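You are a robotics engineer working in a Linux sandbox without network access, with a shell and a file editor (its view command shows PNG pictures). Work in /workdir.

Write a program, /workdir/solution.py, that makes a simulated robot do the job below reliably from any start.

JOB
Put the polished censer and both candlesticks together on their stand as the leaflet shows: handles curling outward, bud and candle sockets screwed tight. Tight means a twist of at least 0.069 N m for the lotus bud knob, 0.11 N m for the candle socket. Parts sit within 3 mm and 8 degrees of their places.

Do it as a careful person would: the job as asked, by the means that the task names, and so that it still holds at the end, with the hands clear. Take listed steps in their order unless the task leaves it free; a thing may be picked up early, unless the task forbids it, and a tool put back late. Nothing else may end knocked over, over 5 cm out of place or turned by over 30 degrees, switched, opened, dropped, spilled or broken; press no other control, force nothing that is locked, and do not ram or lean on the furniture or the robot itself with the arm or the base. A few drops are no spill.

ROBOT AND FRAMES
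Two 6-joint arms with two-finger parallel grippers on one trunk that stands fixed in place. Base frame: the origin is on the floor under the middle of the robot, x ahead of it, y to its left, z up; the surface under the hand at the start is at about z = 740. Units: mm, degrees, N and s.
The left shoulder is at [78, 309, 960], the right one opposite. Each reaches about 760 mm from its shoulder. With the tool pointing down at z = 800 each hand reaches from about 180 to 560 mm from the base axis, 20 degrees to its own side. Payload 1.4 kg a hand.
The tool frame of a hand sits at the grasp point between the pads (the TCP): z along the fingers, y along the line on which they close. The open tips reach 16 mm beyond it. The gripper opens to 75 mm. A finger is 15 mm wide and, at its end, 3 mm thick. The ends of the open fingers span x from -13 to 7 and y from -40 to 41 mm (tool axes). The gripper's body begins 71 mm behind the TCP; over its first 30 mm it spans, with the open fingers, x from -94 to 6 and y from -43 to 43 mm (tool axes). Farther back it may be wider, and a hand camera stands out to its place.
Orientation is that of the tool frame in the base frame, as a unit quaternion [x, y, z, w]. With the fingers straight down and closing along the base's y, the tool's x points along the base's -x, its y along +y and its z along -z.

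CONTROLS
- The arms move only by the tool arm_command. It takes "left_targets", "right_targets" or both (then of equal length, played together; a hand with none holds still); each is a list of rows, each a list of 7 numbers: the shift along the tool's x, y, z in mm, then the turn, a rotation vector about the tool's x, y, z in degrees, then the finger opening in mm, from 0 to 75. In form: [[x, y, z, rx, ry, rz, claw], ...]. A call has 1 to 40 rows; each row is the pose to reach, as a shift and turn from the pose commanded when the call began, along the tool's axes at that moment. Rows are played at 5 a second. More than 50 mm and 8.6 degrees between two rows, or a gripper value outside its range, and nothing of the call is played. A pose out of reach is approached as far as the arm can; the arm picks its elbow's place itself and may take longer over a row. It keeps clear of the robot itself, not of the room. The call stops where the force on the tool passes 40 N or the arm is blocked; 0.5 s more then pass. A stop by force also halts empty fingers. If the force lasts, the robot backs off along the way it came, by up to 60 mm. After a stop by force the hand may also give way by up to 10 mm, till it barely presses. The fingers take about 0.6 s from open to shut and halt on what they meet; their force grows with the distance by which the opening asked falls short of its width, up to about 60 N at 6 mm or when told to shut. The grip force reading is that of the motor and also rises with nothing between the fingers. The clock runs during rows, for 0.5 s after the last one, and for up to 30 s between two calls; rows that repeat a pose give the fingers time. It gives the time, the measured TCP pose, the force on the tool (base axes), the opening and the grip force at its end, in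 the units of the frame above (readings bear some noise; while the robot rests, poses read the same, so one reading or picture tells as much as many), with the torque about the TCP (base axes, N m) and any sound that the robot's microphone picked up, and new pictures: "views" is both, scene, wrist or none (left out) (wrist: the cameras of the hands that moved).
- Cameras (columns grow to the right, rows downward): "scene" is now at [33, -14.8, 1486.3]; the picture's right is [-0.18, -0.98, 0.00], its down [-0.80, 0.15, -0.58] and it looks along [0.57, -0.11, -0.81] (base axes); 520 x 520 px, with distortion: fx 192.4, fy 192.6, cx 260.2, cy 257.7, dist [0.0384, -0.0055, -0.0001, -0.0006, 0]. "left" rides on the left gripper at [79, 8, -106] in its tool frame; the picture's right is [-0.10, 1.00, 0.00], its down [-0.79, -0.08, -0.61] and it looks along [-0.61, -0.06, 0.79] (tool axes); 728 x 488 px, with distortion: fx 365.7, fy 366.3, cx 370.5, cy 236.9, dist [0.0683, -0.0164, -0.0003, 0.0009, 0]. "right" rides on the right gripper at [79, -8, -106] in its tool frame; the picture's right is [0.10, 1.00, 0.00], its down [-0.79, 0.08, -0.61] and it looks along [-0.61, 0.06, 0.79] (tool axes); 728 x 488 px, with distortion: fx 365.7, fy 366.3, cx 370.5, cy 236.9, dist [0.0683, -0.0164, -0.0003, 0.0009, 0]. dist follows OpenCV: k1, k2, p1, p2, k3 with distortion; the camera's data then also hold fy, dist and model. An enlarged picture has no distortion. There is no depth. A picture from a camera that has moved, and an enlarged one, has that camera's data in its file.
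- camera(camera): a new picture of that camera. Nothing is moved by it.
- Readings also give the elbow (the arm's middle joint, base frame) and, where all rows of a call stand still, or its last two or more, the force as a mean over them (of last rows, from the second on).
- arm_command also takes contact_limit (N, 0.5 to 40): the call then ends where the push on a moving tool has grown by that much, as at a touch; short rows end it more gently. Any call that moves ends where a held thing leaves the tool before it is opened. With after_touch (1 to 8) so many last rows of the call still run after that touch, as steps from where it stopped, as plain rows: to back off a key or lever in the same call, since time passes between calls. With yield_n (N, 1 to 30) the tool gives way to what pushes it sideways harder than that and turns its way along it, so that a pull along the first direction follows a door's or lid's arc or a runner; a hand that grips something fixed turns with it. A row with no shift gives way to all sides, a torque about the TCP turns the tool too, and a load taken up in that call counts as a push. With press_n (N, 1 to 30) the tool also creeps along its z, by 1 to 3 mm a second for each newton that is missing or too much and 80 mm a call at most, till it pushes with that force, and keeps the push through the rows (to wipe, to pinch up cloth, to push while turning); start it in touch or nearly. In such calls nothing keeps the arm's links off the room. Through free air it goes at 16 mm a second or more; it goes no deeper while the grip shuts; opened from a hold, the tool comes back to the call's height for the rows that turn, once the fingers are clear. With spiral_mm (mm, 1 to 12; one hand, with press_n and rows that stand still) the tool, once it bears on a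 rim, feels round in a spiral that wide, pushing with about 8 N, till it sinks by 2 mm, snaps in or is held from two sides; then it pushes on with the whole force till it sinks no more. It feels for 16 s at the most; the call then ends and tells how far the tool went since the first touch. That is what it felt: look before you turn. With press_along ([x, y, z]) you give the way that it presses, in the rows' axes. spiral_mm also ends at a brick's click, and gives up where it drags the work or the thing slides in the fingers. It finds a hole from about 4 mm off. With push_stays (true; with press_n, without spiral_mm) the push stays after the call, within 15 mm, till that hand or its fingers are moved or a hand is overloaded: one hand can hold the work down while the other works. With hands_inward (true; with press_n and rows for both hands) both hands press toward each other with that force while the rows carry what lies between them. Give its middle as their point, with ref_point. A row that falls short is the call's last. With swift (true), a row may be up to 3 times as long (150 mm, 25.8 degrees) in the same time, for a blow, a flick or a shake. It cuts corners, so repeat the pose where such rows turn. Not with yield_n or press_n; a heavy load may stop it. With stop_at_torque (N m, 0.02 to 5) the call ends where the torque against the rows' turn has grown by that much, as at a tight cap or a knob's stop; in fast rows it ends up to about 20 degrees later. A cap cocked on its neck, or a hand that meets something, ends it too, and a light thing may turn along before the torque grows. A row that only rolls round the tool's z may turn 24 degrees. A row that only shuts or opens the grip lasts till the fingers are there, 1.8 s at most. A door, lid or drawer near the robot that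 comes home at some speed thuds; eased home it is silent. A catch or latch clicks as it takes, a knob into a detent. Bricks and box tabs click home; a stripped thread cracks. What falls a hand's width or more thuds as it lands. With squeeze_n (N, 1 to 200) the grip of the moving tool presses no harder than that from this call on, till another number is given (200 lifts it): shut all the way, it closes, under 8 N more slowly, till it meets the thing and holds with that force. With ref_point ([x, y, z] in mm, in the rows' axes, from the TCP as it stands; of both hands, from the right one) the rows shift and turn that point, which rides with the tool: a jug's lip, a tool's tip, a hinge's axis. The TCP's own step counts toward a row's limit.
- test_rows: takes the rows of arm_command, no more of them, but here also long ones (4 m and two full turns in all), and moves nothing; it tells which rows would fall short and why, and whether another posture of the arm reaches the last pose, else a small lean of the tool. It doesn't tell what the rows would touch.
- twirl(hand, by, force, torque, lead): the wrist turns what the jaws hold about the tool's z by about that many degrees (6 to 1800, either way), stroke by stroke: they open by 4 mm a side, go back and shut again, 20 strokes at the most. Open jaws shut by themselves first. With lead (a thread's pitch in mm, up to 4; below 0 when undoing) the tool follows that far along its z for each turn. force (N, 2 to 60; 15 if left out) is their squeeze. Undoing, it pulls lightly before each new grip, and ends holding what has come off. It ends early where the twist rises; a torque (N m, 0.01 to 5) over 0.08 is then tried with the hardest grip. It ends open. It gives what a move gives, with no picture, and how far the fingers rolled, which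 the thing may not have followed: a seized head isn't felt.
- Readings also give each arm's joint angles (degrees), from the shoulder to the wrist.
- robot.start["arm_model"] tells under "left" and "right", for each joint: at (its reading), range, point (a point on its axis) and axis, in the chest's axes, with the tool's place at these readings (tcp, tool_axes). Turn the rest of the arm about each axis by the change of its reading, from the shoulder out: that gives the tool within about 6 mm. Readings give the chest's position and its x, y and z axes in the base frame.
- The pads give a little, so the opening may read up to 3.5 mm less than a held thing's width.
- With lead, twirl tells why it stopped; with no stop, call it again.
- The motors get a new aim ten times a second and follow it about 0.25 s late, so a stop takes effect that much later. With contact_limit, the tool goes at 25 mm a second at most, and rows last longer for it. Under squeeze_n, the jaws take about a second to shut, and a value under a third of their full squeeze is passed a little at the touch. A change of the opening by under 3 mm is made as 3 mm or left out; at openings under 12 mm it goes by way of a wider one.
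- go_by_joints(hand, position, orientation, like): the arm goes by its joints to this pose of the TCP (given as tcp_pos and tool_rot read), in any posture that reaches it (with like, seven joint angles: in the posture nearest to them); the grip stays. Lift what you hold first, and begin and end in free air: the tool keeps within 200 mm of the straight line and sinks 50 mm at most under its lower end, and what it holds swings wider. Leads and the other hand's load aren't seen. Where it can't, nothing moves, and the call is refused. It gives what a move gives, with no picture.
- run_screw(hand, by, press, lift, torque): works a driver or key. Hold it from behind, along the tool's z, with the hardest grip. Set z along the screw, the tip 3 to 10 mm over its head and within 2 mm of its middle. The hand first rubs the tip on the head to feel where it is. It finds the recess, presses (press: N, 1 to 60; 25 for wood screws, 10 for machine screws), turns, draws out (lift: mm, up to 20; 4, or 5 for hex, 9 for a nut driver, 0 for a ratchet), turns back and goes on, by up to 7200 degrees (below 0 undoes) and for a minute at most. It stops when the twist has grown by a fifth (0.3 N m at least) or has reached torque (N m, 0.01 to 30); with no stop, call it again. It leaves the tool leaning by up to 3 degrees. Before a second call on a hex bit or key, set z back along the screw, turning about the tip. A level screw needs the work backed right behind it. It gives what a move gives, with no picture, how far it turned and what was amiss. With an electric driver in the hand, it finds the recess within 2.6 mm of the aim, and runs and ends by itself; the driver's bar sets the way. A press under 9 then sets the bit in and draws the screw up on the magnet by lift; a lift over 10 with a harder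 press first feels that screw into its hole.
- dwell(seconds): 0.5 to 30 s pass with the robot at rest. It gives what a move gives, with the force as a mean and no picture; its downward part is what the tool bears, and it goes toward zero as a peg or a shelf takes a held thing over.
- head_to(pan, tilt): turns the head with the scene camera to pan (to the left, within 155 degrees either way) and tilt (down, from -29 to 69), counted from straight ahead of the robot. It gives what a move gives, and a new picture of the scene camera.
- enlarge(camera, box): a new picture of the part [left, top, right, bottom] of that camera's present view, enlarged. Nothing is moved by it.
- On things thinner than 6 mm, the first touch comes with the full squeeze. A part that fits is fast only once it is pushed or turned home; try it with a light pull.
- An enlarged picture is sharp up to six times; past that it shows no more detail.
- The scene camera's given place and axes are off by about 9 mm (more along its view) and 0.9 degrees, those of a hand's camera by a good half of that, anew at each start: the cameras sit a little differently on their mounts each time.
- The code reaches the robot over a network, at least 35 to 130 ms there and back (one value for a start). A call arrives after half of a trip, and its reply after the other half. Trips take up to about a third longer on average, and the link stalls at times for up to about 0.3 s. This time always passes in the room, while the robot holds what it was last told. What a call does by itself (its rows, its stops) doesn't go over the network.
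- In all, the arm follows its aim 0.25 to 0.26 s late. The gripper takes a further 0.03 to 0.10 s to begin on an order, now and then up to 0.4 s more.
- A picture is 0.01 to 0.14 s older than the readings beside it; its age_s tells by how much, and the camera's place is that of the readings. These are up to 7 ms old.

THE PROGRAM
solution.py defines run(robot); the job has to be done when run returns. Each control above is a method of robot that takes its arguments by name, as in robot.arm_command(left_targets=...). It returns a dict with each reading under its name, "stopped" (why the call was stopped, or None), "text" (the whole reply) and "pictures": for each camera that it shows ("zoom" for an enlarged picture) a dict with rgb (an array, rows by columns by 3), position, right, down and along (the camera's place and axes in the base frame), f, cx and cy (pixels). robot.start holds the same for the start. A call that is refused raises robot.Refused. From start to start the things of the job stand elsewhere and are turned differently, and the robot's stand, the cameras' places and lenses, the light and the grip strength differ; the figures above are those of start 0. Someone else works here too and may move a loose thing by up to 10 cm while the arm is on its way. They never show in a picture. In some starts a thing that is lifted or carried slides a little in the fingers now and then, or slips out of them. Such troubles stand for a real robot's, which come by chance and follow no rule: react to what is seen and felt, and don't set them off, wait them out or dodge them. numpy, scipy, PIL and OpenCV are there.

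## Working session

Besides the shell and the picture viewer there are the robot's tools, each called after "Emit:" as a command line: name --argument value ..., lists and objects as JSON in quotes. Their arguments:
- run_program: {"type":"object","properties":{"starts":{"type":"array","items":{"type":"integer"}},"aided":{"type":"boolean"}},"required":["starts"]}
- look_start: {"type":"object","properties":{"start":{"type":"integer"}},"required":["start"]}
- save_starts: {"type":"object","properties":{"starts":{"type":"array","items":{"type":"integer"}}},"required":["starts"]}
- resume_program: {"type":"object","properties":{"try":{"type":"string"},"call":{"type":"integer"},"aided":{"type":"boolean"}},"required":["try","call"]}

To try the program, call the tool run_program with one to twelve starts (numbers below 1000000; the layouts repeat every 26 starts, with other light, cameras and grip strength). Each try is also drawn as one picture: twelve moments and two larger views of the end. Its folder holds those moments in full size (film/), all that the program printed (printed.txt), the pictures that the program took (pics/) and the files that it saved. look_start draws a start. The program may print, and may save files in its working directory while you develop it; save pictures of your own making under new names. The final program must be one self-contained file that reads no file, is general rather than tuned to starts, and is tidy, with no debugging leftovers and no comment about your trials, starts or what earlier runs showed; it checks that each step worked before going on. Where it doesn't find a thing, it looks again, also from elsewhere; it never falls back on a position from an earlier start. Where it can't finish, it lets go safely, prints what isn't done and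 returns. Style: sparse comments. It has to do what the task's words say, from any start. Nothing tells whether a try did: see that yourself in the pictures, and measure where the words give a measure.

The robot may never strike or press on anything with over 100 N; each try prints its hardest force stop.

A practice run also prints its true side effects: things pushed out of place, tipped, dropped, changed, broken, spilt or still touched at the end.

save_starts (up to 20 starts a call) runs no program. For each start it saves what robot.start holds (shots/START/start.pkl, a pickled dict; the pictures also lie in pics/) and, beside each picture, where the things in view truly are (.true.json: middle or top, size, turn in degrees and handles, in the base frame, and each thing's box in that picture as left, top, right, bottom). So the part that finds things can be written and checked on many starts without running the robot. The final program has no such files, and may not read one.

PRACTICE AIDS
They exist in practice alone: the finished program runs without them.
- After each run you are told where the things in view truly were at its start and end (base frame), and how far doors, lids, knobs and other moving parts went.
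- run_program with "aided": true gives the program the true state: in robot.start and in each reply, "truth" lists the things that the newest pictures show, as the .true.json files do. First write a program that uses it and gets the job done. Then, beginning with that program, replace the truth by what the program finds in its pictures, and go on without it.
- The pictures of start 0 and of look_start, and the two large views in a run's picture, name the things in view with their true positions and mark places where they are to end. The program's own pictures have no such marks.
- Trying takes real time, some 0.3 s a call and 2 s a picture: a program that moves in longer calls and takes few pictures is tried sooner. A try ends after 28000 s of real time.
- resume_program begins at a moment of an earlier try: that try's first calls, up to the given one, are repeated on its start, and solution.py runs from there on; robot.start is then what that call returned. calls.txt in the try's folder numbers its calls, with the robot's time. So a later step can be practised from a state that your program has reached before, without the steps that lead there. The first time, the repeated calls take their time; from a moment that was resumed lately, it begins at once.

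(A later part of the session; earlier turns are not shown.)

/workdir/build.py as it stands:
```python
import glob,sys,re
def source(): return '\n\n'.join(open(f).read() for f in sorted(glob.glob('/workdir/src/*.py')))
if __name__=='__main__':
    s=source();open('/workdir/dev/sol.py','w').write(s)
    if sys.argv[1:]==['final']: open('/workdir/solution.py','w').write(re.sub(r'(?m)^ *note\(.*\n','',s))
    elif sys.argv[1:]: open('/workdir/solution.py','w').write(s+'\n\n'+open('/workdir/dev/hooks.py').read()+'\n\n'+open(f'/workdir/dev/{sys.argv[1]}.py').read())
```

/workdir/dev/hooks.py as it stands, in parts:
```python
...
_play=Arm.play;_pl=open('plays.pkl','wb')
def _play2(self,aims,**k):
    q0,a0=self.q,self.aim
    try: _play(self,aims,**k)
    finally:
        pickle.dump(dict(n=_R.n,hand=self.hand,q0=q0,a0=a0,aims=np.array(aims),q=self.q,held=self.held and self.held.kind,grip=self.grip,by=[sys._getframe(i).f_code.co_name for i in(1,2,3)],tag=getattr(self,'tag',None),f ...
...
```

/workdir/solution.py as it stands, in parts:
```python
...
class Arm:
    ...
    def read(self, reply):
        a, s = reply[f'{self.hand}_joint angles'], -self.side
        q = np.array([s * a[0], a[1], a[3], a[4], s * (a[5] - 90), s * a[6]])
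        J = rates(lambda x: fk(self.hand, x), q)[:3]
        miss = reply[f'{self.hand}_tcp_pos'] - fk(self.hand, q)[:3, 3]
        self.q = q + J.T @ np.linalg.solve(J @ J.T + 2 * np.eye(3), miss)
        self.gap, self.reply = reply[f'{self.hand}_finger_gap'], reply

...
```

```bash
cd /workdir; cat src/f_plan.py
```

```text
# ---------------------------------------------------------------- choosing grasps

# For each part: how low the fingertips reach on it, and its width for each heading of the hand.
GRASPS = {'stand': (20.3, {-90: 52, 90: 52}), 'plinth': (15.5, {0: 48, 90: 66}),
          'bowl': (58.5, dict.fromkeys(range(0, 180, 15), 54)), 'lid': (7, {0: 56}), 'bud': (3.5, {0: 20}),
          'handle': (22, {0: 6, 180: 6, 90: 14, -90: 14}), 'foot': (42, {0: 6}), 'stem': (22, {0: 24}), 'dish': (3.5, {0: 56}),
          'socket': (8, {0: 22})}
WALL = shift(62.5)
KEEP_OFF = dict(foot=85, bowl=75, block=75, leaflet=0)
FINGERTIP = np.array([(6.1, 0, 14), (3.8, 0, 16), (-4.6, 0, 16), (-9.1, 0, 14)])
ROLLING = ROUND & set(FALLEN)
SPARE, STOPOVER, EDGEWISE = 14, 5, 2


def symmetries(kind, step=15):
    return rz(np.arange(0, 360, step if kind in ROUND else 360 if kind == 'handle' else 180))


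@cache
def grasps(kind):
    """Tool poses in the part's frame, by grasp and symmetric copy, and each grasp's width."""
    floor, widths = GRASPS[kind]
    found = []
    for heading, lean in product(widths, range(-135, 140, 5)):
        edgewise = kind == 'handle' and heading % 180 > 0
        if not (abs(lean) > 30 if edgewise else kind in ROLLING or (-10 if kind == 'stand' else -35) <= lean < 70):
            continue
        # The fingertips must not reach past the side on which the part may be lying.
        G = ry(180 - lean) @ shift(*-PAD)
        tip, way = apply(G, FINGERTIP), np.sign(lean) * (edgewise or kind in ROLLING and abs(lean) > 25)
        back = way * max((way * tip[:, 0]).max() - (1.2 if edgewise else 7.3), 0)
        G = rz(heading) @ shift(-back, 0, floor - 5 * edgewise - tip[:, 2].min()) @ G
        found.append((WALL @ G if kind == 'stand' else G, widths[heading]))
    for a, b in product((0, 5, 10), (90, -90)) if kind in SCREWED else ():
        found.append((shift(*SHAPES[kind].mid) @ rz(a) @ rx(b) @ shift(*-PAD - (1, 0, 2.5)), SHAPES[kind].hi[2]))
    return symmetries(kind) @ np.array([G for G, _ in found])[:, None], np.array([width for _, width in found])


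def lean_of(tools):
    return np.degrees(np.arctan2(-tools[..., 2, 0], -tools[..., 2, 2]))


def steep(tools, slack):
    return (tools[..., 2, 2] < -.4 + .04 * slack) & (abs(tools[..., 2, 1]) < .3 + .05 * slack)


def tool_costs(arm, tools, width, relief, rise, slack=False):
    """How awkward each tool pose is to reach from above; infinite where it cannot be done.

    Plans keep a reserve, which slack frees once the part is in the hand.
    """
    costs = np.full(tools.shape[:-2], np.inf)
    at = np.nonzero(steep(tools, slack))
    T, width = tools[at], np.broadcast_to(width, costs.shape)[at]
    q = arm.solve(np.array([T, shift(z=rise) @ T]))
    room, bend = margin(q).min(0), np.nan_to_num(q[..., 2]).min(0) - KINK
    ok = (room > 5 - 3 * slack) & (bend > 16 - 6 * slack)
    T, q, width, at = T[ok], q[0, ok], width[ok], tuple(i[ok] for i in at)
    cost = ((np.maximum(14 - room[ok], 0) / 6) ** 2 + (np.maximum(50 - bend[ok], 0) / 18) ** 2 + (q[:, 4] / 50) ** 2
            + (q[:, 5] / 110) ** 2 + ((lean_of(T) - 12) / 30) ** 2 + (T[:, 2, 1] / .2) ** 2)
    for i in np.array_split(np.arange(len(T)), 1 + len(T) // 1000) if len(T) else ():
        shut, opened, wide = (relief.under_fingers(T[i], gap, slack) for gap in
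                              (width[i], np.minimum(width[i] + SPARE, 75), width[i] + SPARE + 10))
        hand = relief.under_hand(T[i])
        clear = (np.minimum(shut, opened) > 1.5 - 1.5 * slack) & (hand > 8 - 4 * slack)
        clear &= clear_of_robot(arm.hand, q[i], 10 - 10 * slack)
        cost[i] += np.where(clear, (np.maximum(25 - hand, 0) / 12) ** 2 + 2 * (wide < 1.5), np.inf)
    costs[at] = cost
    return costs


def headroom(kind, T):
    """How far above its grasp the hand is clear of a part."""
    return 25 if (tilt(T) > 45).any() else SHAPES[kind].hi[2] - GRASPS[kind][0] + 16


def site_costs(bench, kind, T, relief, rise=None):
    """Costs of a part at T, or at each of several like poses, by arm, grasp and copy."""
    G, widths = grasps(kind)
    tools, rise = T[..., None, None, :, :] @ G, rise or headroom(kind, T)
    costs = np.stack([tool_costs(arm, tools, widths[:, None], relief, rise) for arm in bench.arms], -3)
    if kind == 'handle':
        costs += EDGEWISE * (widths[:, None] > 6)
    return costs + .4 * bench.setbacks * bench.rng.random(costs.shape[-3:])


def for_turning(costs):
    """Costs of the copies of a grasp as the middle of a stroke."""
    return np.mean([np.roll(costs, k, -1) for k in range(-2, 3)], 0)


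def free_places(bench, kind, relief, barred, lying):
    """Poses in which a part could be set down on the table."""
    shape, places = SHAPES[kind], []
    radius = norm(shape.corners[:, :2], axis=1).max() + 12
    disc = radius * np.array([(0, 0, 0)] + [(r * np.cos(a), r * np.sin(a), 0) for r in (.5, 1) for a in np.arange(12) * .52])
    for x, y in product(np.arange(150, 600, 30), np.arange(-540, 541, 30)):
        X = disc + (x, y, TABLE)
        if relief.above(X, relief.coarse) > -1 and bench.on_top(X[:1], radius + 45) and not barred(kind, X[0]):
            places.append(shift(x, y))
    sides = FALLEN[kind][:1 if kind in ROUND else 2] if lying else [np.eye(4)]
    ways = [rz(a) @ side for side in sides for a in range(0, 360 if lying or kind not in ROUND else 1, 30)]
    poses = [resting(kind, P @ R @ shift(*-shape.mid)) for P in places for R in ways]
    return np.array([poses[i] for i in bench.rng.permutation(len(poses))[:160]]).reshape(-1, 4, 4)


def landings(arm, kind, grip, width, places, relief, slack=False):
    """Tool poses that set a held part down, by place, spin and slant, with their costs.

    A small part may be let go a little aslant, and any part a little above the table.
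    """
    slants = np.arange(-15, 16, 5) if kind in ROLLING else np.zeros(1)
    tools = (places[:, None] @ symmetries(kind) @ inv(grip) @ shift(*PAD))[:, :, None] @ ry(slants) @ shift(*-PAD)
    costs = np.full(tools.shape[:3], np.inf)
    at = np.nonzero(steep(tools, slack))
    low = apply(tools[at] @ grip, SHAPES[kind].corners[::3])[..., 2].min(-1)
    lift = (low + 2.5 - apply(tools[at], FINGERTIP)[..., 2].min(-1)).clip(0, 3)
    tools[at] = shift(z=TABLE - low + lift) @ tools[at]
    costs[at] = tool_costs(arm, tools[at], width, relief, 25, slack) + .3 * (slants[at[2]] / 5) ** 2 + .2 * lift
    return tools, costs


def seat_costs(bench, kind, seat):
    costs = site_costs(bench, kind, seat.pose, bench.relief(), seat.depth + 25)
    if kind in SCREWED:
        costs = np.where(grasps(kind)[0][..., 2, 2] < -.72, for_turning(costs), np.inf)
    return 2 * costs.min(-1)


def near(stands):
    """A test of whether a part is in the way of a stand at one of these poses."""
    def barred(kind, X):
        local = abs(apply(inv(stands), X[None])[..., 0, :2])
        return (local < SHAPES['stand'].hi[:2] + KEEP_OFF.get(kind, 55)).all(-1).any()
    return barred


Move = namedtuple('Move', 'cost arm tool width places onward', defaults=(None, None))


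def route(bench, thing, goal, barred, stopover=True):
    """The first move of the best way to take a part to a goal, given as costs by arm and grasp.

    Without a goal, any free place on the table will do, upright if possible.
    """
    kind, relief = thing.kind, bench.relief([thing])
    start = site_costs(bench, kind, thing.T, relief)
    G, widths = grasps(kind)
    take = start.min(-1)

    def move(a, g, cost, *stop):
        return Move(take[a, g] + cost, bench.arms[a], G[g, start[a, g].argmin()], widths[g], *stop)

    total = take + (np.inf if goal is None else goal)
    a, g = np.unravel_index(total.argmin(), total.shape)
    best = move(a, g, np.inf if goal is None else goal[a, g])
    if best.cost < STOPOVER + 2 or not stopover:
        return best
    if kind == 'handle' and goal is not None:
        seats = [s for s in handle_stations(bench.things) if occupant(bench.things, s) in (None, thing)]
        there = site_costs(bench, kind, np.array([s.pose for s in seats]).reshape(-1, 4, 4), relief).min(-1)
        onward = STOPOVER + (there + goal).min((1, 2))
        hops = STOPOVER + (there[:, None] + there).min((2, 3))
        for _ in range(2):
            onward = np.minimum(onward, (hops + onward).min(1, initial=np.inf))
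        for seat, costs in zip(seats, there + onward[:, None, None]):
            a, g = np.unravel_index((take + costs).argmin(), take.shape)
            best = min(best, move(a, g, costs[a, g], seat), key=lambda m: m.cost)
        goal = np.minimum(goal, (there + onward[:, None, None]).min(0, initial=np.inf))
    for lying in [False] * (kind != 'handle') + [True] * (kind in FALLEN):
        if lying and (best.cost < 2 * STOPOVER + 5 or kind == 'handle' and thing.base):
            break
        places = free_places(bench, kind, relief, barred, lying)
        there = site_costs(bench, kind, places, relief).min(-1)
        if lying and kind in ROLLING:
            raising = abs(G[:, 0, 2, 2] + np.cos(np.radians(45))) < .05
            onward = 2 * STOPOVER + 4 + np.where(raising, there, np.inf).min((1, 2))
        else:
            onward = STOPOVER + (there + (0 if goal is None else goal)).min((1, 2))
        onward += norm(places[:, :2, 3] - thing.T[:2, 3], axis=1) / 250
        places, onward = (x[np.argsort(onward)[:60]] for x in (places, onward))
        for a, g in zip(*np.nonzero(take < best.cost - onward.min(initial=np.inf))):
            costs = landings(bench.arms[a], kind, inv(G[g, 0]), widths[g], places, relief)[1].min((1, 2)) + onward
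            best = min(best, move(a, g, costs.min(), places, onward), key=lambda m: m.cost)
    return best


def next_move(bench, kind):
    """The part of this kind to take next, its move and the seat that it is meant for."""
    barred = near(np.array([t.T for t in bench.all('stand')]))
    for seat in open_seats(bench.things, kind):
        goal = seat_costs(bench, kind, seat)
        loose = [t for t in bench.all(kind) if not t.home and occupant(bench.things, seat) in (None, t)]
        for stopover in False, True:
            moves = {t: route(bench, t, goal, barred, stopover) for t in loose}
            thing = min(moves, key=lambda t: moves[t].cost, default=None)
            if thing and moves[thing].cost < (np.inf if stopover else STOPOVER + 2):
                return thing, moves[thing], seat
    raise Trouble(f'no {kind} is within reach')


def rehearse(bench):
    """The cost of the hardest step, were the set built with the stand where it is."""
    trial, worst = copy(bench), 0
    trial.things = [t for t in bench.things if t.home or t.kind in ('block', 'leaflet', 'handle')]
    for kind in STEPS:
        while seats := open_seats(trial.things, kind):
            seat = seats[0]
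            cost = seat_costs(trial, kind, seat).min()
            if kind == 'handle' and any(not t.home for t in trial.all(kind)):
                try:
                    thing, move, seat = next_move(trial, kind)
                except Trouble:
                    return np.inf
                trial.things.remove(thing)
                cost = move.cost - 2 * STOPOVER
            part, worst = Thing(kind, seat.pose), max(worst, cost)
            part.base, part.home = seat.base, True
            trial.things.append(part)
    return worst


def stand_move(bench):
    """The next move toward a place for the stand at which each handle goes straight into its ear."""
    stand = bench.all('stand')[0]
    start = site_costs(bench, 'stand', stand.T, bench.relief([stand]))
    if np.isinf(start.min()):
        raise Trouble('the stand cannot be gripped')
    fixed = Relief([t for t in bench.things if t.kind in ('block', 'leaflet') or t.base])
    grid = product(range(340, 540, 20), range(-160, 161, 20), range(0, 180, 12))
    places = np.array([shift(x, y, TABLE) @ rz(a) for x, y, a in grid])
    plan = stand.shape.rough * [1.1, 1.35, 0]
    places = places[[bench.on_top(apply(T, stand.shape.corners[:4]), 25)
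                     and fixed.above(apply(T, plan), fixed.coarse) > -1 for T in places]]

    def costs(kind, T, rise=None):
        return site_costs(bench, kind, places @ T, fixed, rise).min(-1)

    take = np.min([site_costs(bench, 'handle', t.T, bench.relief([t])).min(-1) for t in bench.all('handle')], 0)
    total = sum((take.clip(0, 30) + 2 * costs('handle', shift(z=34) @ T, 60)).min((1, 2)) for T in STEPS['handle'][1])
    far = np.maximum(norm((places - stand.T)[:, :2, 3], axis=1) / 45, abs(wrap(yaw(places) - yaw(stand.T), 180)) / 27)
    total += 4 * (far > 1) + .2 * far
    for thing in loose_parts(bench):
        total += [3 * near(T)(thing.kind, thing.centre) for T in places]
    total = total[:, None, None] + start.min(-1) + costs('stand', np.eye(4))
    best = np.argsort(total.min((1, 2)))[:80]
    places, total = places[best], total[best]
    total += sum(costs('foot', shift(z=95) @ T, 30).min((1, 2)) for T in STEPS['foot'][1])[:, None, None]
    if np.isinf(total.min(initial=np.inf)):
        raise Trouble('there is no better place for the stand')
    i, a, g = np.unravel_index(total.argmin(), total.shape)
    blocking = [t for t in loose_parts(bench) if near(places[i])(t.kind, t.centre)]
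    if blocking:
        return clear_away(bench, blocking, near(np.array([stand.T, places[i]])))
    G, widths = grasps('stand')
    return stand, Move(total.min(), bench.arms[a], G[g, start[a, g].argmin()], widths[g], places[[i]], 0), None


def loose_parts(bench):
    return [t for t in bench.things if t.kind in STEPS and not t.base]


def clear_away(bench, things, barred):
    moves = {t: route(bench, t, None, barred) for t in things}
    thing = min(moves, key=lambda t: moves[t].cost)
    if np.isinf(moves[thing].cost):
        raise Trouble(f'the {thing.kind} is in the way')
    return thing, moves[thing], None


def with_room(bench, plan, *details):
    """The planned move or, where a loose part hinders it, the move that clears this part away."""
    try:
        return plan(bench, *details)
    except Trouble:
        by_stand = near(np.array([t.T for t in bench.all('stand')]))
        for thing in loose_parts(bench):
            trial = copy(bench)
            trial.things = [t for t in bench.things if t is not thing]
            with suppress(Trouble):
                spot = plan(trial, *details)[0].centre
                return clear_away(bench, [thing], lambda kind, X: by_stand(kind, X) or norm(X - spot) < 190)
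        raise
```

```bash
cd /workdir; cat src/g_job.py src/h_run.py; cat dev/hooks.py dev/x1.py
```

```text
# ---------------------------------------------------------------- handling parts

# The least turn that takes each thread home, and the most that the arm's friction adds to the torque read, in N m.
THREAD, FREE_TWIST = dict(bud=2300, socket=1550), .12
# Where to try next for a seat, along the direction that the hand's camera sees worst.
DITHER = (0, 0, 1.4, -1.4, 2.8, -2.8)


def expect(bench, arm, thing, view):
    """Makes sure that the picture shows the thing where it should be, or else looks for it afresh."""
    if not (view.trusted and (present(thing) or thing.base and thing.base.home and present(thing, .3))):
        bench.forget(thing)
        bench.things += find(view, bench.things, arm.bodies())
        raise Trouble(f'the {thing.kind} is not where it was')


def grip(bench, thing, move):
    arm, kind = move.arm, thing.kind
    rise = headroom(kind, thing.T)

    def grasp(sought=None):
        expect(bench, arm, thing, bench.look(arm, sought))
        return thing.T @ move.tool

    arm.opening = min(move.width + SPARE, 75)
    bench.travel(arm, arm.solve(shift(z=rise) @ thing.T @ move.tool))
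    bench.slide(arm, shift(z=7) @ grasp(thing))
    T = grasp()
    arm.line_up(T @ shift(*PAD), shift(*PAD), 1, 2)
    arm.lower(T, np.eye(4))
    T = grasp()
    arm.fingers(0)
    note('picked', kind, between(T, arm.tool), arm.gap, move.width)
    if not -5 < arm.gap - move.width < 4.5:
        bench.forget(thing)
        raise Trouble(f'the {kind} is not between the fingers')
    off = between(shift(*PAD), inv(arm.tool) @ T @ shift(*PAD))
    arm.grip = arm.gripped = slipped(off[0], off[2], off[4]) @ inv(move.tool)


def lift(bench, arm, thing):
    arm.held, thing.base = thing, None
    thing.lifts += 1
    bench.withdraw(arm, 30)
    check_held(bench, arm, bench.look(arm))


def check_held(bench, arm, view):
    if arm.gap < 2 or not bench.look_at_held(arm, view):
        raise Trouble(f'the {arm.held.kind} has left the fingers')


def release(bench, arm, rise):
    arm.held = None
    arm.rest(2)
    arm.fingers(arm.gap + SPARE)
    bench.withdraw(arm, rise)


def best_turn(bench, arm, T, rise, turning=False):
    """The symmetric copy of the held part's goal pose that suits the arm best."""
    thing = arm.held
    poses = T @ symmetries(thing.kind)
    costs = tool_costs(arm, poses @ inv(arm.grip), arm.gap, bench.relief(), rise, True)
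    costs = for_turning(costs) if turning else costs
    if np.isinf(costs.min()):
        raise Trouble(f'the {thing.kind} cannot be put there as it is held')
    return poses[costs.argmin()]


def insert(bench, arm, seat):
    """Brings the held part over its seat, lines it up and lowers it till it sits."""
    thing, base, depth = arm.held, seat.base, seat.depth
    place = inv(base.T) @ best_turn(bench, arm, seat.pose, depth + 25, thing.kind in SCREWED)
    entry = 5.5 if depth > 11 else 4

    def goal(height):
        return shift(z=height) @ base.T @ place

    def measure():
        view = bench.look(arm)
        if not (view.trusted and any(present(t) for t in bench.things if t.chain()[-1] is base.chain()[-1])):
            raise Trouble(f'the {base.kind} is not where it was')
        check_held(bench, arm, view)

    def height():
        return (arm.tool @ arm.grip - goal(0))[2, 3]

    def line_up(aside):
        for _ in range(3):
            measure()
            note('over', between(goal(depth), arm.tool @ arm.grip))
            before = arm.tool @ arm.grip
            arm.line_up(shift(*aside) @ goal(depth), arm.grip, .35, 5 if thing.kind in ROUND else .4)
            if norm(between(before, arm.tool @ arm.grip)[:3]) < 1.5:
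                break

    bench.travel(arm, arm.solve(goal(depth + 25) @ inv(arm.grip)))
    measure()
    for dither in DITHER:
        aside = dither * unit(np.cross(arm.tool[:3, 1], (0, 0, 1)))
        bench.slide(arm, shift(*aside) @ goal(depth + 6) @ inv(arm.grip), 5)
        line_up(aside)
        # The bowl tips if one of its ears is pressed.
        arm.lower(goal(depth - entry), arm.grip, 1 if thing.kind == 'handle' else 2)
        note('entry', between(goal(depth), arm.tool @ arm.grip))
        measure()
        note('entry', between(goal(depth), arm.tool @ arm.grip))
        if height() < depth - entry + 2:
            if thing.kind in SCREWED:
                break
            bench.slide(arm, shift(*aside) @ goal(-2) @ inv(arm.grip), 4)
            arm.lower(goal(-3), arm.grip, 1)
            note('seated', between(goal(0), arm.tool @ arm.grip))
            if height() < 2:
                break
            if thing.kind == 'handle' and height() < 7:
                # A peg that jams aslant rights itself when it is let go.
                arm.fingers(arm.gap + 6)
                arm.fingers(0)
                arm.lower(goal(0), arm.grip, 0)
                break
        bench.slide(arm, goal(depth + 20) @ inv(arm.grip))
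        arm.sync()
    else:
        raise Trouble(f'the {thing.kind} does not go in')
    thing.T, thing.base = goal(0), base


def screw(bench, arm, thing):
    """Turns the gripped part home in strokes, pressing down so that its base takes up the twist."""
    arm.held, width = None, arm.gap
    angles = np.arange(-77, 78, 7)
    tools = thing.T @ shift(z=1) @ rz(angles) @ inv(arm.grip)
    blocked = np.isinf(tool_costs(arm, tools, width, bench.relief([thing]), 6, True))
    first, last = angles[blocked & (angles < -1)].max(initial=-99), angles[blocked & (angles > 1)].min(initial=99)
    angles, tools = (x[(angles > first) & (angles < last)] for x in (angles, tools))
    if np.ptp(angles) < 30:
        raise Trouble(f'there is no room to turn the {thing.kind}')
    back = arm.solve(tools)
    push = min(20, 68 / norm(between(fk(arm.hand, arm.q), fk(arm.hand, arm.q + arm.pushing(arm.q)))[:3]))
    arm.follow(arm.solve(shift(z=3) @ tools[angles < 1][::-1]), 3)
    limit = max(thing.turned, THREAD[thing.kind]) + 1200
    while thing.turned < limit:
        arm.fingers(width + SPARE + 2, 2)
        arm.follow(np.r_[back[:-1:2], back[[-1, -1]]], swift=True)
        arm.fingers(0, 3)
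        if abs(arm.gap - width) > 3:
            bench.forget(thing)
            raise Trouble(f'the {thing.kind} has come off its thread')
        note('regrip', between(tools[-1], arm.tool).round(1))
        stroke = np.r_[back[[-1]], back[::-1], back[:1]]
        arm.follow(stroke, np.minimum(np.arange(1, len(stroke) + 1) / 3, 1) * push)
        thing.twists.append(arm.reply[f'{arm.hand}_torque'][2])
        thing.turned += np.ptp(angles)
        note('twist', len(thing.twists), round(thing.turned), push, thing.twists[-1], arm.reply[arm.hand + '_force'][2], between(tools[0], arm.tool)[:3].round(1))
        arm.follow(np.array([arm.q] * 3), np.array([2, 1, 0]) * push / 3)
        gained = np.array(thing.twists[-2:]) - min(np.median(thing.twists), FREE_TWIST)
        if thing.turned > THREAD[thing.kind] and gained.min() > .08 and gained.mean() > .11:
            return
    raise Trouble(f'the {thing.kind} does not come tight')


def set_down(bench, arm, places, onward=0):
    """Sets the held part down at the best of these places."""
    thing = arm.held
    tools, costs = landings(arm, thing.kind, arm.grip, arm.gap, places, bench.relief(), True)
    costs += np.reshape(onward, (-1, 1, 1))
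    if np.isinf(costs.min(initial=np.inf)):
        raise Trouble(f'the {thing.kind} cannot be set down as it is held')
    i, j, k = np.unravel_index(costs.argmin(), costs.shape)
    T = tools[i, j, k]
    bench.travel(arm, arm.solve(shift(z=25) @ T))
    bench.look(arm)
    bench.slide(arm, shift(z=5) @ T, 6)
    arm.lower(shift(z=-1.5) @ T, np.eye(4))
    note('set down', between(T, arm.tool), k, costs.min(), places[i][:3, 3])
    centre = apply(arm.tool @ arm.grip, thing.shape.mid * [1, 1, .5])
    thing.T = shift(*(centre - apply(places[i], thing.shape.mid * [1, 1, .5]))[:2]) @ places[i]
    release(bench, arm, headroom(thing.kind, thing.T))


def put_away(bench, arm):
    """Puts the held part where it stands safely."""
    kind, relief = arm.held.kind, bench.relief()
    if kind == 'handle':
        seats = [s for s in handle_stations(bench.things) if occupant(bench.things, s) is None]
        costs = [tool_costs(arm, s.pose[None] @ inv(arm.grip), arm.gap, relief, 37, True)[0] for s in seats]
        if min(costs, default=np.inf) < np.inf:
            with suppress(Trouble):
                insert(bench, arm, seats[np.argmin(costs)])
                return release(bench, arm, 50)
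    barred = near(np.array([t.T for t in bench.all('stand') if t is not arm.held]).reshape(-1, 4, 4))
    for lying in (True, False) if kind == 'handle' else (False, True)[:1 + (kind in FALLEN)]:
        with suppress(Trouble):
            places = free_places(bench, kind, relief, barred, lying)
            return set_down(bench, arm, places, norm(places[:, :2, 3] - arm.tool[:2, 3], axis=1) / 100)


def carry_out(bench, thing, move, seat):
    arm, kind = move.arm, thing.kind
    note('bring', kind, arm.hand, move.cost, thing.centre, move.places is not None)
    on_thread = kind in SCREWED and thing.base
    grip(bench, thing, move)
    if not on_thread:
        lift(bench, arm, thing)
        if isinstance(move.places, np.ndarray):
            set_down(bench, arm, move.places, move.onward)
            if kind == 'stand':
                bench.survey()
            return
        insert(bench, arm, move.places or seat)
    if kind in SCREWED:
        screw(bench, arm, thing)
    thing.home = move.places is None
    release(bench, arm, headroom(kind, thing.T))
    if not (bench.look(arm).trusted and present(thing, .4)):
        bench.survey()
    note('DONE', kind, thing.score, thing.contrast, truth_of(kind))
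# ---------------------------------------------------------------- the job

HARD = 6


def unfinished(bench):
    """The kinds of part that are not yet in place, in the leaflet's order."""
    return [kind for kind in STEPS if sum(t.home for t in bench.all(kind)) < NEEDED[kind]]


def let_go(bench, arm):
    """Leaves the hand open, empty and raised."""
    thing = arm.held
    if thing:
        arm.rest(4)
        if arm.gap > 2:
            with suppress(Trouble):
                bench.withdraw(arm, 30)
                put_away(bench, arm)
        if arm.held:
            thing.T = arm.tool @ arm.grip
            bench.forget(thing)
    if arm.opening == 0:
        release(bench, arm, 40)


def choose(bench, kind):
    """The next move toward having the parts of this kind in place."""
    for absent in bench.missing('stand', 'block', *STEPS):
        if absent in ('stand', kind) or not bench.setbacks and kind == 'plinth':
            bench.hunt(absent)
    if kind == 'plinth' and bench.all('stand')[0].lifts < 4 and rehearse(bench) > HARD:
        with suppress(Trouble):
            return with_room(bench, stand_move)
    return with_room(bench, next_move, kind)


def recover(bench):
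    """Empties the hands and looks afresh."""
    for arm in bench.arms:
        arm.sync()
    for arm in bench.arms:
        let_go(bench, arm)
    bench.survey()


def assemble(bench):
    moves = record = 0
    while unfinished(bench) and bench.setbacks < 8 and moves < 25:
        moves += 1
        try:
            carry_out(bench, *choose(bench, unfinished(bench)[0]))
            if not unfinished(bench):
                bench.survey()
        except Trouble as why:
            print(why)
            note('TROUBLE', why, truth_of((unfinished(bench) or ['bud'])[0]))
            bench.setbacks += 1
            for _ in range(3):
                with suppress(Trouble):
                    recover(bench)
                    break
        if sum(t.home for t in bench.things) > record:
            moves, record, bench.setbacks = 0, sum(t.home for t in bench.things), 0
        note(bench)


def run(robot):
    bench = Bench(robot)
    try:
        for arm in bench.arms:
            arm.sync()
        bench.survey()
        for arm in bench.arms:
            bench.calibrate(arm)
        assemble(bench)
    except (Trouble, robot.Refused) as why:
        print(why)
        with suppress(Trouble, robot.Refused):
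            recover(bench)
    print('Not in place: ' + ', '.join(unfinished(bench)) if unfinished(bench) else 'The set is assembled.')
# ---- dev hooks
import sys,pickle,time,os
sys.path.insert(0,'/workdir/dev')
from PIL import Image
np.set_printoptions(precision=2,suppress=True,linewidth=200)
class _Rec:
    def __init__(s,robot): s._r=robot;s.start=robot.start;s.Refused=robot.Refused;s.n=0;s.last=robot.start;s.truth=robot.start.get('truth');s.t=0
    def __getattr__(s,name):
        def f(**k):
            r=getattr(s._r,name)(**k);s.n+=1;s.last=r;s.t=r.get('time',s.t)
            if r.get('truth'): s.truth=r['truth']
            for l in r['text'].split('\n'):
                if any(w in l.lower() for w in('sound','heard','click','thud','crack','short','slid')): note('TEXT',l[:200])
            return r
        return f
_R=None;_log=open('log.txt','w',buffering=1)
_homes=[1]
def note(*a):
    if isinstance(a[0],Bench):
        n=sum(t.home for t in a[0].things)
        if n!=_homes[0] or not os.path.exists('state_1.pkl'): _homes[0]=n;save_state(a[0],n)
        return
    print(f'[{_R.n} {_R.t:.0f}s c{time.process_time():.0f}]',*[f'{x:.2f}' if isinstance(x,float) else x for x in a],file=_log)
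def _kind(t): return {'knob':'bud'}.get(t['name'].split()[-1],t['name'].split()[-1])
def truth_of(kind): return [(t['centre'],t['yaw'],t['tilt']) for t in _R.truth or () if _kind(t)==kind]
def _overlay(view,bodies,others,name):
    im=view.rgb.copy()
    for b in bodies:
        l=outline(view,b,[*bodies,*others],1500)
        for p in l.u[::2]: cv2.circle(im,tuple(int(v) for v in np.round(p*16)),7,(255,0,255),-1,cv2.LINE_AA,4)
    Image.fromarray(im).save(name,quality=90)
_look=Bench.look
def _look2(self,arm,focus=None):
    T0=arm.tool;v=_look(self,arm,focus);seen=[t for t in self.things if t.seen>0 and t is not arm.held and t.kind!='leaflet']
    note('look',arm.hand,v.trusted,'d',between(T0,arm.tool).round(1),' '.join(f'{t.kind[:4]}{t.score:.2f}/{t.contrast:.1f}' for t in seen if t.seen>150))
    _overlay(v,seen,arm.bodies()+([arm.held] if arm.held else []),f'o{_R.n:04d}.jpg')
    return v
Bench.look=_look2
_held=Bench.look_at_held
def _offset(t):
    c=[x for x in _R.truth or () if _kind(x)==t.kind]
    if not c: return None,None
    x=min(c,key=lambda x:norm(t.centre-x['centre']));return t.centre-x['centre'],x['tilt']
def _held2(self,arm,v):
    g=arm.gripped;t=arm.held
    if t.kind in('bud','socket','handle'): pickle.dump(dict(rgb=v.rgb,f=v.f,c=v.c,T=v.T,things=[(t.kind,t.T) for t in self.things if t is not arm.held],kind=t.kind,tool=arm.tool,q=arm.q,gap=arm.gap,grip=arm.gripped,hand=arm.hand,truth=_R.truth),open(f'held{_R.n:04d}.pkl','wb'))
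    ok=_held(self,arm,v)
    d,tl=_offset(t);ref=[o for o in (_offset(x)[0] for x in self.things if x is not t and x.seen>100 and x.kind!='leaflet' and x.score>.45) if o is not None]
    err=((d-np.median(ref,0))@arm.tool[:3,:3]).round(1) if d is not None and ref else None
    note('held',t.kind,'SLID' if g is not arm.gripped else '',f'gap {arm.gap} err(tool axes)',err,'tilt',round(float(tilt(t.T))),tl)
    _overlay(v,[x for x in self.things if (x.seen>0 or x is t) and x.kind!='leaflet'],arm.bodies(),f'o{_R.n:04d}.jpg')
    return ok
Bench.look_at_held=_held2
def record(robot):
    global _R
    _R=_Rec(robot);return _R
def save_state(bench,name):
    ts=bench.things
    d=dict(n=_R.n,things=[(t.kind,t.T,ts.index(t.base) if t.base else None,{k:v for k,v in vars(t).items() if k in('home','turned','twists','lifts')}) for t in ts],
           arms=[{k:(ts.index(v) if isinstance(v,Thing) else v) for k,v in vars(a).items() if k not in('robot','reply')} for a in bench.arms],
           bench={k:v for k,v in vars(bench).items() if k not in('robot','things','arms')})
    pickle.dump(d,open(f'state_{name}.pkl','wb'));note('STATE',name)
def load_state(robot,path):
    d=pickle.load(open(path,'rb'));_R.n=d['n'];b=Bench.__new__(Bench);vars(b).update(d['bench']);b.robot=robot
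    b.things=[Thing(k,T) for k,T,_,_ in d['things']]
    for t,(_,_,i,x) in zip(b.things,d['things']): t.base=None if i is None else b.things[i];vars(t).update(x)
    b.arms=[]
    for x in d['arms']:
        a=Arm.__new__(Arm);vars(a).update(x);a.robot=robot;a.held=None if a.held is None else b.things[a.held];b.arms.append(a)
    return b
_play=Arm.play;_pl=open('plays.pkl','wb')
def _play2(self,aims,**k):
    q0,a0=self.q,self.aim
    try: _play(self,aims,**k)
    finally:
        pickle.dump(dict(n=_R.n,hand=self.hand,q0=q0,a0=a0,aims=np.array(aims),q=self.q,held=self.held and self.held.kind,grip=self.grip,by=[sys._getframe(i).f_code.co_name for i in(1,2,3)],tag=getattr(self,'tag',None),force=self.reply[self.hand+'_force'],torque=self.reply[self.hand+'_torque'],gap=self.gap),_pl);_pl.flush()
Arm.play=_play2

_survey=Bench.survey
def _survey2(self,*a,**k):
    before=list(self.things);v=_survey(self,*a,**k);_overlay(v,self.things,[],f's{_R.n:04d}.jpg')
    note('survey gone',[(t.kind,round(t.score,2),round(t.contrast,2)) for t in before if t not in self.things],'new',[t.kind[:4] for t in self.things if t not in before],'missing',list((NEEDED-Counter(t.kind for t in self.things)).elements()))
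    return v
Bench.survey=_survey2

_run=run
def run(robot): _run(record(robot))
```

```bash
cd /workdir; python build.py x1; python -c "import ast;ast.parse(open('solution.py').read())"
```

```text
(no output)
```

Emit:
run_program --starts '[11,14,12,0]' --aided true

```text
start 11: the program crashed; ended at 2 s after 2 calls; force stops 0; side effects: none; picture: runs/036_start11/film.png
truly, at the start (base frame, mm): altar stand middle [424.0, -4.0, 752.0], turned -90.0 degrees; censer plinth middle [298.0, 46.0, 751.0], turned -74.0 degrees; censer bowl middle [661.0, -346.0, 774.0], turned 177.0 degrees; censer lid middle [296.0, -101.0, 758.0], turned 25.0 degrees; censer handle middle [521.0, 380.0, 779.0], turned -35.0 degrees; candlestick foot middle [308.0, 172.0, 794.0], turned 26.0 degrees; candlestick stem middle [561.0, 117.0, 767.0], turned -23.0 degrees; wax dish middle [499.0, 228.0, 746.0], turned 24.0 degrees; censer handle middle [490.0, 334.0, 779.0], turned -35.0 degrees; candlestick foot middle [587.0, -69.0, 794.0], turned 146.0 degrees; candlestick stem middle [396.0, -374.0, 767.0], turned 135.0 degrees; wax dish middle [515.0, -352.0, 746.0], turned 144.0 degrees; lotus bud knob middle [522.0, 0.0, 750.0], turned 161.0 degrees; candle socket middle [647.0, 295.0, 751.0], turned -127.0 degrees; candle socket middle [426.0, -218.0, 751.0], turned -37.0 degrees; handle block middle [497.0, 362.0, 751.0], turned -125.0 degrees
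truly, at the end (base frame, mm): altar stand middle [424.0, -4.0, 752.0], turned -90.0 degrees; censer plinth middle [298.0, 46.0, 751.0], turned -74.0 degrees; censer bowl middle [661.0, -346.0, 774.0], turned 177.0 degrees; censer lid middle [296.0, -101.0, 758.0], turned 25.0 degrees; censer handle middle [521.0, 380.0, 779.0], turned -35.0 degrees; candlestick foot middle [308.0, 172.0, 794.0], turned 26.0 degrees; candlestick stem middle [561.0, 117.0, 767.0], turned -23.0 degrees; wax dish middle [499.0, 228.0, 746.0], turned 24.0 degrees; censer handle middle [490.0, 334.0, 779.0], turned -35.0 degrees; candlestick foot middle [587.0, -69.0, 794.0], turned 146.0 degrees; candlestick stem middle [396.0, -374.0, 767.0], turned 135.0 degrees; wax dish middle [515.0, -352.0, 746.0], turned 144.0 degrees; lotus bud knob middle [522.0, 0.0, 750.0], turned 161.0 degrees; candle socket middle [647.0, 295.0, 751.0], turned -127.0 degrees; candle socket middle [426.0, -218.0, 751.0], turned -37.0 degrees; handle block middle [497.0, 362.0, 751.0], turned -125.0 degrees
Traceback (most recent call last):
  File "solution.py", line 1863, in run
    def run(robot): _run(record(robot))
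                    ~~~~^^^^^^^^^^^^^^^
  File "solution.py", line 1766, in run
    bench.survey()
    ~~~~~~~~~~~~^^
  File "solution.py", line 1857, in _survey2
    before=list(self.things);v=_survey(self,*a,**k);_overlay(v,self.things,[],f's{_R.n:04d}.jpg')
                               ~~~~~~~^^^^^^^^^^^^^
  File "solution.py", line 1026, in survey
    self.park(*self.arms)
    ~~~~~~~~~^^^^^^^^^^^^
  File "solution.py", line 1010, in park
    self.swing(arm, parked(arm))
    ~~~~~~~~~~^^^^^^^^^^^^^^^^^^
  File "solution.py", line 987, in swing
    arm.follow(np.array([np.interp(pace / pace[-1] * at[-1], at, joint) for joint in corners.T]).T)
    ~~~~~~~~~~^^^^^^^^^^^^^^^^^^^^^^^^^^^^^^^^^^^^^^^^^^^^^^^^^^^^^^^^^^^^^^^^^^^^^^^^^^^^^^^^^^^^^
  File "solution.py", line 801, in follow
    self.play(aims, swift)
    ~~~~~~~~~^^^^^^^^^^^^^
TypeError: _play2() takes 2 positional arguments but 3 were given

start 14: the program crashed; ended at 2 s after 2 calls; force stops 0; side effects: none; picture: runs/036_start14/film.png
truly, at the start (base frame, mm): altar stand middle [435.0, 0.0, 752.0], turned -90.0 degrees; censer plinth middle [315.0, 187.0, 751.0], turned -118.0 degrees; censer bowl middle [319.0, -317.0, 774.0], turned 103.0 degrees; censer lid middle [309.0, -20.0, 758.0], turned 90.0 degrees; censer handle middle [476.0, 372.0, 779.0], turned 3.0 degrees; candlestick foot middle [568.0, 75.0, 794.0], turned -42.0 degrees; candlestick stem middle [343.0, 403.0, 767.0], turned -77.0 degrees; wax dish middle [583.0, 345.0, 746.0], turned -66.0 degrees; censer handle middle [479.0, 316.0, 779.0], turned 3.0 degrees; candlestick foot middle [492.0, -247.0, 794.0], turned -56.0 degrees; candlestick stem middle [534.0, -65.0, 767.0], turned -85.0 degrees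; wax dish middle [569.0, -147.0, 746.0], turned -91.0 degrees; lotus bud knob middle [426.0, -342.0, 750.0], turned -39.0 degrees; candle socket middle [393.0, 245.0, 751.0], turned 142.0 degrees; candle socket middle [688.0, -282.0, 751.0], turned -168.0 degrees; handle block middle [468.0, 344.0, 751.0], turned -87.0 degrees
truly, at the end (base frame, mm): altar stand middle [435.0, 0.0, 752.0], turned -90.0 degrees; censer plinth middle [315.0, 187.0, 751.0], turned -118.0 degrees; censer bowl middle [319.0, -317.0, 774.0], turned 103.0 degrees; censer lid middle [309.0, -20.0, 758.0], turned 90.0 degrees; censer handle middle [476.0, 372.0, 779.0], turned 3.0 degrees; candlestick foot middle [568.0, 75.0, 794.0], turned -42.0 degrees; candlestick stem middle [343.0, 403.0, 767.0], turned -77.0 degrees; wax dish middle [583.0, 345.0, 746.0], turned -66.0 degrees; censer handle middle [479.0, 316.0, 779.0], turned 3.0 degrees; candlestick foot middle [492.0, -247.0, 794.0], turned -56.0 degrees; candlestick stem middle [534.0, -65.0, 767.0], turned -85.0 degrees; wax dish middle [569.0, -147.0, 746.0], turned -91.0 degrees; lotus bud knob middle [426.0, -342.0, 750.0], turned -39.0 degrees; candle socket middle [393.0, 245.0, 751.0], turned 142.0 degrees; candle socket middle [688.0, -282.0, 751.0], turned -168.0 degrees; handle block middle [468.0, 344.0, 751.0], turned -87.0 degrees
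Traceback (most recent call last):
  File "solution.py", line 1863, in run
    def run(robot): _run(record(robot))
                    ~~~~^^^^^^^^^^^^^^^
  File "solution.py", line 1766, in run
    bench.survey()
    ~~~~~~~~~~~~^^
  File "solution.py", line 1857, in _survey2
    before=list(self.things);v=_survey(self,*a,**k);_overlay(v,self.things,[],f's{_R.n:04d}.jpg')
                               ~~~~~~~^^^^^^^^^^^^^
  File "solution.py", line 1026, in survey
    self.park(*self.arms)
    ~~~~~~~~~^^^^^^^^^^^^
  File "solution.py", line 1010, in park
    self.swing(arm, parked(arm))
    ~~~~~~~~~~^^^^^^^^^^^^^^^^^^
  File "solution.py", line 987, in swing
    arm.follow(np.array([np.interp(pace / pace[-1] * at[-1], at, joint) for joint in corners.T]).T)
    ~~~~~~~~~~^^^^^^^^^^^^^^^^^^^^^^^^^^^^^^^^^^^^^^^^^^^^^^^^^^^^^^^^^^^^^^^^^^^^^^^^^^^^^^^^^^^^^
  File "solution.py", line 801, in follow
    self.play(aims, swift)
    ~~~~~~~~~^^^^^^^^^^^^^
TypeError: _play2() takes 2 positional arguments but 3 were given

start 12: the program crashed; ended at 2 s after 2 calls; force stops 0; side effects: none; picture: runs/036_start12/film.png
truly, at the start (base frame, mm): altar stand middle [526.0, 2.0, 752.0], turned 179.0 degrees; censer plinth middle [652.0, -147.0, 751.0], turned -55.0 degrees; censer bowl middle [492.0, -532.0, 774.0], turned 5.0 degrees; censer lid middle [355.0, 132.0, 758.0], turned -160.0 degrees; censer handle middle [538.0, 325.0, 779.0], turned -5.0 degrees; candlestick foot middle [450.0, -126.0, 794.0], turned -43.0 degrees; candlestick stem middle [559.0, 164.0, 767.0], turned -21.0 degrees; wax dish middle [414.0, 239.0, 746.0], turned 18.0 degrees; censer handle middle [533.0, 269.0, 779.0], turned -5.0 degrees; candlestick foot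 middle [764.0, -292.0, 794.0], turned -78.0 degrees; candlestick stem middle [340.0, -284.0, 767.0], turned 154.0 degrees; wax dish middle [439.0, -415.0, 746.0], turned -68.0 degrees; lotus bud knob middle [546.0, -280.0, 750.0], turned 39.0 degrees; candle socket middle [370.0, 366.0, 751.0], turned -9.0 degrees; candle socket middle [529.0, -159.0, 751.0], turned -53.0 degrees; handle block middle [526.0, 298.0, 751.0], turned -95.0 degrees
truly, at the end (base frame, mm): altar stand middle [526.0, 2.0, 752.0], turned 179.0 degrees; censer plinth middle [652.0, -147.0, 751.0], turned -55.0 degrees; censer bowl middle [492.0, -532.0, 774.0], turned 5.0 degrees; censer lid middle [355.0, 132.0, 758.0], turned -160.0 degrees; censer handle middle [538.0, 325.0, 779.0], turned -5.0 degrees; candlestick foot middle [450.0, -126.0, 794.0], turned -43.0 degrees; candlestick stem middle [559.0, 164.0, 767.0], turned -21.0 degrees; wax dish middle [414.0, 239.0, 746.0], turned 18.0 degrees; censer handle middle [533.0, 269.0, 779.0], turned -5.0 degrees; candlestick foot middle [764.0, -292.0, 794.0], turned -78.0 degrees; candlestick stem middle [340.0, -284.0, 767.0], turned 154.0 degrees; wax dish middle [439.0, -415.0, 746.0], turned -68.0 degrees; lotus bud knob middle [546.0, -280.0, 750.0], turned 39.0 degrees; candle socket middle [370.0, 366.0, 751.0], turned -9.0 degrees; candle socket middle [529.0, -159.0, 751.0], turned -53.0 degrees; handle block middle [526.0, 298.0, 751.0], turned -95.0 degrees
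Traceback (most recent call last):
  File "solution.py", line 1863, in run
    def run(robot): _run(record(robot))
                    ~~~~^^^^^^^^^^^^^^^
  File "solution.py", line 1766, in run
    bench.survey()
    ~~~~~~~~~~~~^^
  File "solution.py", line 1857, in _survey2
    before=list(self.things);v=_survey(self,*a,**k);_overlay(v,self.things,[],f's{_R.n:04d}.jpg')
                               ~~~~~~~^^^^^^^^^^^^^
  File "solution.py", line 1026, in survey
    self.park(*self.arms)
    ~~~~~~~~~^^^^^^^^^^^^
  File "solution.py", line 1010, in park
    self.swing(arm, parked(arm))
    ~~~~~~~~~~^^^^^^^^^^^^^^^^^^
  File "solution.py", line 987, in swing
    arm.follow(np.array([np.interp(pace / pace[-1] * at[-1], at, joint) for joint in corners.T]).T)
    ~~~~~~~~~~^^^^^^^^^^^^^^^^^^^^^^^^^^^^^^^^^^^^^^^^^^^^^^^^^^^^^^^^^^^^^^^^^^^^^^^^^^^^^^^^^^^^^
  File "solution.py", line 801, in follow
    self.play(aims, swift)
    ~~~~~~~~~^^^^^^^^^^^^^
TypeError: _play2() takes 2 positional arguments but 3 were given

start 0: the program crashed; ended at 2 s after 2 calls; force stops 0; side effects: none; picture: runs/036_start0/film.png
truly, at the start (base frame, mm): altar stand middle [634.0, -49.0, 752.0], turned -97.0 degrees; censer plinth middle [408.0, 304.0, 751.0], turned 5.0 degrees; censer bowl middle [572.0, -463.0, 774.0], turned 90.0 degrees; censer lid middle [501.0, 55.0, 758.0], turned -157.0 degrees; censer handle middle [618.0, 252.0, 779.0], turned -2.0 degrees; candlestick foot middle [513.0, -102.0, 794.0], turned 141.0 degrees; candlestick stem middle [495.0, 242.0, 767.0], turned 169.0 degrees; wax dish middle [386.0, 209.0, 746.0], turned -134.0 degrees; censer handle middle [616.0, 196.0, 779.0], turned -2.0 degrees; candlestick foot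 middle [383.0, -489.0, 794.0], turned -44.0 degrees; candlestick stem middle [343.0, -189.0, 767.0], turned 106.0 degrees; wax dish middle [641.0, -325.0, 746.0], turned 60.0 degrees; lotus bud knob middle [359.0, -1.0, 750.0], turned -153.0 degrees; candle socket middle [499.0, 126.0, 751.0], turned 10.0 degrees; candle socket middle [429.0, -265.0, 751.0], turned 83.0 degrees
truly, at the end (base frame, mm): altar stand middle [634.0, -49.0, 752.0], turned -97.0 degrees; censer plinth middle [408.0, 304.0, 751.0], turned 5.0 degrees; censer bowl middle [572.0, -463.0, 774.0], turned 90.0 degrees; censer lid middle [501.0, 55.0, 758.0], turned -157.0 degrees; censer handle middle [618.0, 252.0, 779.0], turned -2.0 degrees; candlestick foot middle [513.0, -102.0, 794.0], turned 141.0 degrees; candlestick stem middle [495.0, 242.0, 767.0], turned 169.0 degrees; wax dish middle [386.0, 209.0, 746.0], turned -134.0 degrees; censer handle middle [616.0, 196.0, 779.0], turned -2.0 degrees; candlestick foot middle [383.0, -489.0, 794.0], turned -44.0 degrees; candlestick stem middle [343.0, -189.0, 767.0], turned 106.0 degrees; wax dish middle [641.0, -325.0, 746.0], turned 60.0 degrees; lotus bud knob middle [359.0, -1.0, 750.0], turned -153.0 degrees; candle socket middle [499.0, 126.0, 751.0], turned 10.0 degrees; candle socket middle [429.0, -265.0, 751.0], turned 83.0 degrees
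Traceback (most recent call last):
  File "solution.py", line 1863, in run
    def run(robot): _run(record(robot))
                    ~~~~^^^^^^^^^^^^^^^
  File "solution.py", line 1766, in run
    bench.survey()
    ~~~~~~~~~~~~^^
  File "solution.py", line 1857, in _survey2
    before=list(self.things);v=_survey(self,*a,**k);_overlay(v,self.things,[],f's{_R.n:04d}.jpg')
                               ~~~~~~~^^^^^^^^^^^^^
  File "solution.py", line 1026, in survey
    self.park(*self.arms)
    ~~~~~~~~~^^^^^^^^^^^^
  File "solution.py", line 1010, in park
    self.swing(arm, parked(arm))
    ~~~~~~~~~~^^^^^^^^^^^^^^^^^^
  File "solution.py", line 987, in swing
    arm.follow(np.array([np.interp(pace / pace[-1] * at[-1], at, joint) for joint in corners.T]).T)
    ~~~~~~~~~~^^^^^^^^^^^^^^^^^^^^^^^^^^^^^^^^^^^^^^^^^^^^^^^^^^^^^^^^^^^^^^^^^^^^^^^^^^^^^^^^^^^^^
  File "solution.py", line 801, in follow
    self.play(aims, swift)
    ~~~~~~~~~^^^^^^^^^^^^^
TypeError: _play2() takes 2 positional arguments but 3 were given
```

```bash
cd /workdir; python - <<'E'
import re
p='dev/hooks.py';s=open(p).read()
s=s.replace("def _play2(self,aims,**k):","def _play2(self,aims,*a,**k):").replace("try: _play(self,aims,**k)","try: _play(self,aims,*a,**k)")
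open(p,'w').write(s)
E
python build.py x1; python -m pyflakes dev/sol.py 2>&1 | head -3; python - <<'E'
import ast,builtins,symtable
src=open('/workdir/solution.py').read()
top=symtable.symtable(src,'s','exec')
names={s.get_name() for s in top.get_symbols() if s.is_assigned() or s.is_imported() or s.is_namespace()}|set(dir(builtins))
def walk(t):
    for s in t.get_symbols():
        if s.is_global() and s.is_referenced() and s.get_name() not in names: print('undefined',t.get_name(),s.get_name())
        if t.get_type()=='function' and s.is_local() and not s.is_referenced() and s.get_name() not in('_','self') and not any(s.get_name() in [x.get_name() for x in c.get_symbols()] for c in t.get_children()): print('unused',t.get_name(),s.get_name())
    for c in t.get_children(): walk(c)
walk(top)
E
```

```text
python3.13: No module named pyflakes
unused lathe x
unused lathe y
unused lathe a
unused genexpr .0
unused slab x
unused plate half
unused _sample_skin padded
unused genexpr .0
unused genexpr .0
unused open_seats base_kind
unused open_seats places
unused open_seats depth
unused genexpr .0
unused handle_stations holes
unused genexpr .0
unused genexpr .0
unused genexpr .0
unused genexpr .0
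unused edges view
unused edges aside
unused genexpr .0
unused genexpr i
unused search others
unused genexpr .0
unused lying_about against
unused lying_about blob
unused lying_about least
unused lying_about row
unused genexpr .0
unused genexpr .0
unused genexpr .0
unused genexpr .0
unused genexpr .0
unused genexpr .0
unused genexpr .0
unused genexpr .0
unused finger_hull sides
unused genexpr .0
unused all kind
unused relief without
unused genexpr .0
unused genexpr .0
unused swing pace
unused genexpr .0
unused genexpr .0
unused genexpr .0
unused genexpr .0
unused genexpr .0
unused site_costs relief
unused site_costs tools
unused for_turning costs
unused free_places ways
unused genexpr .0
unused next_move barred
unused next_move goal
unused genexpr .0
unused stand_move plan
unused stand_move thing
unused genexpr .0
unused genexpr .0
unused clear_away bench
unused clear_away barred
unused genexpr .0
unused genexpr .0
unused unfinished bench
unused genexpr .0
unused genexpr .0
unused genexpr .0
unused genexpr .0
unused genexpr .0
unused truth_of kind
unused genexpr .0
unused genexpr .0
unused genexpr .0
unused genexpr .0
```

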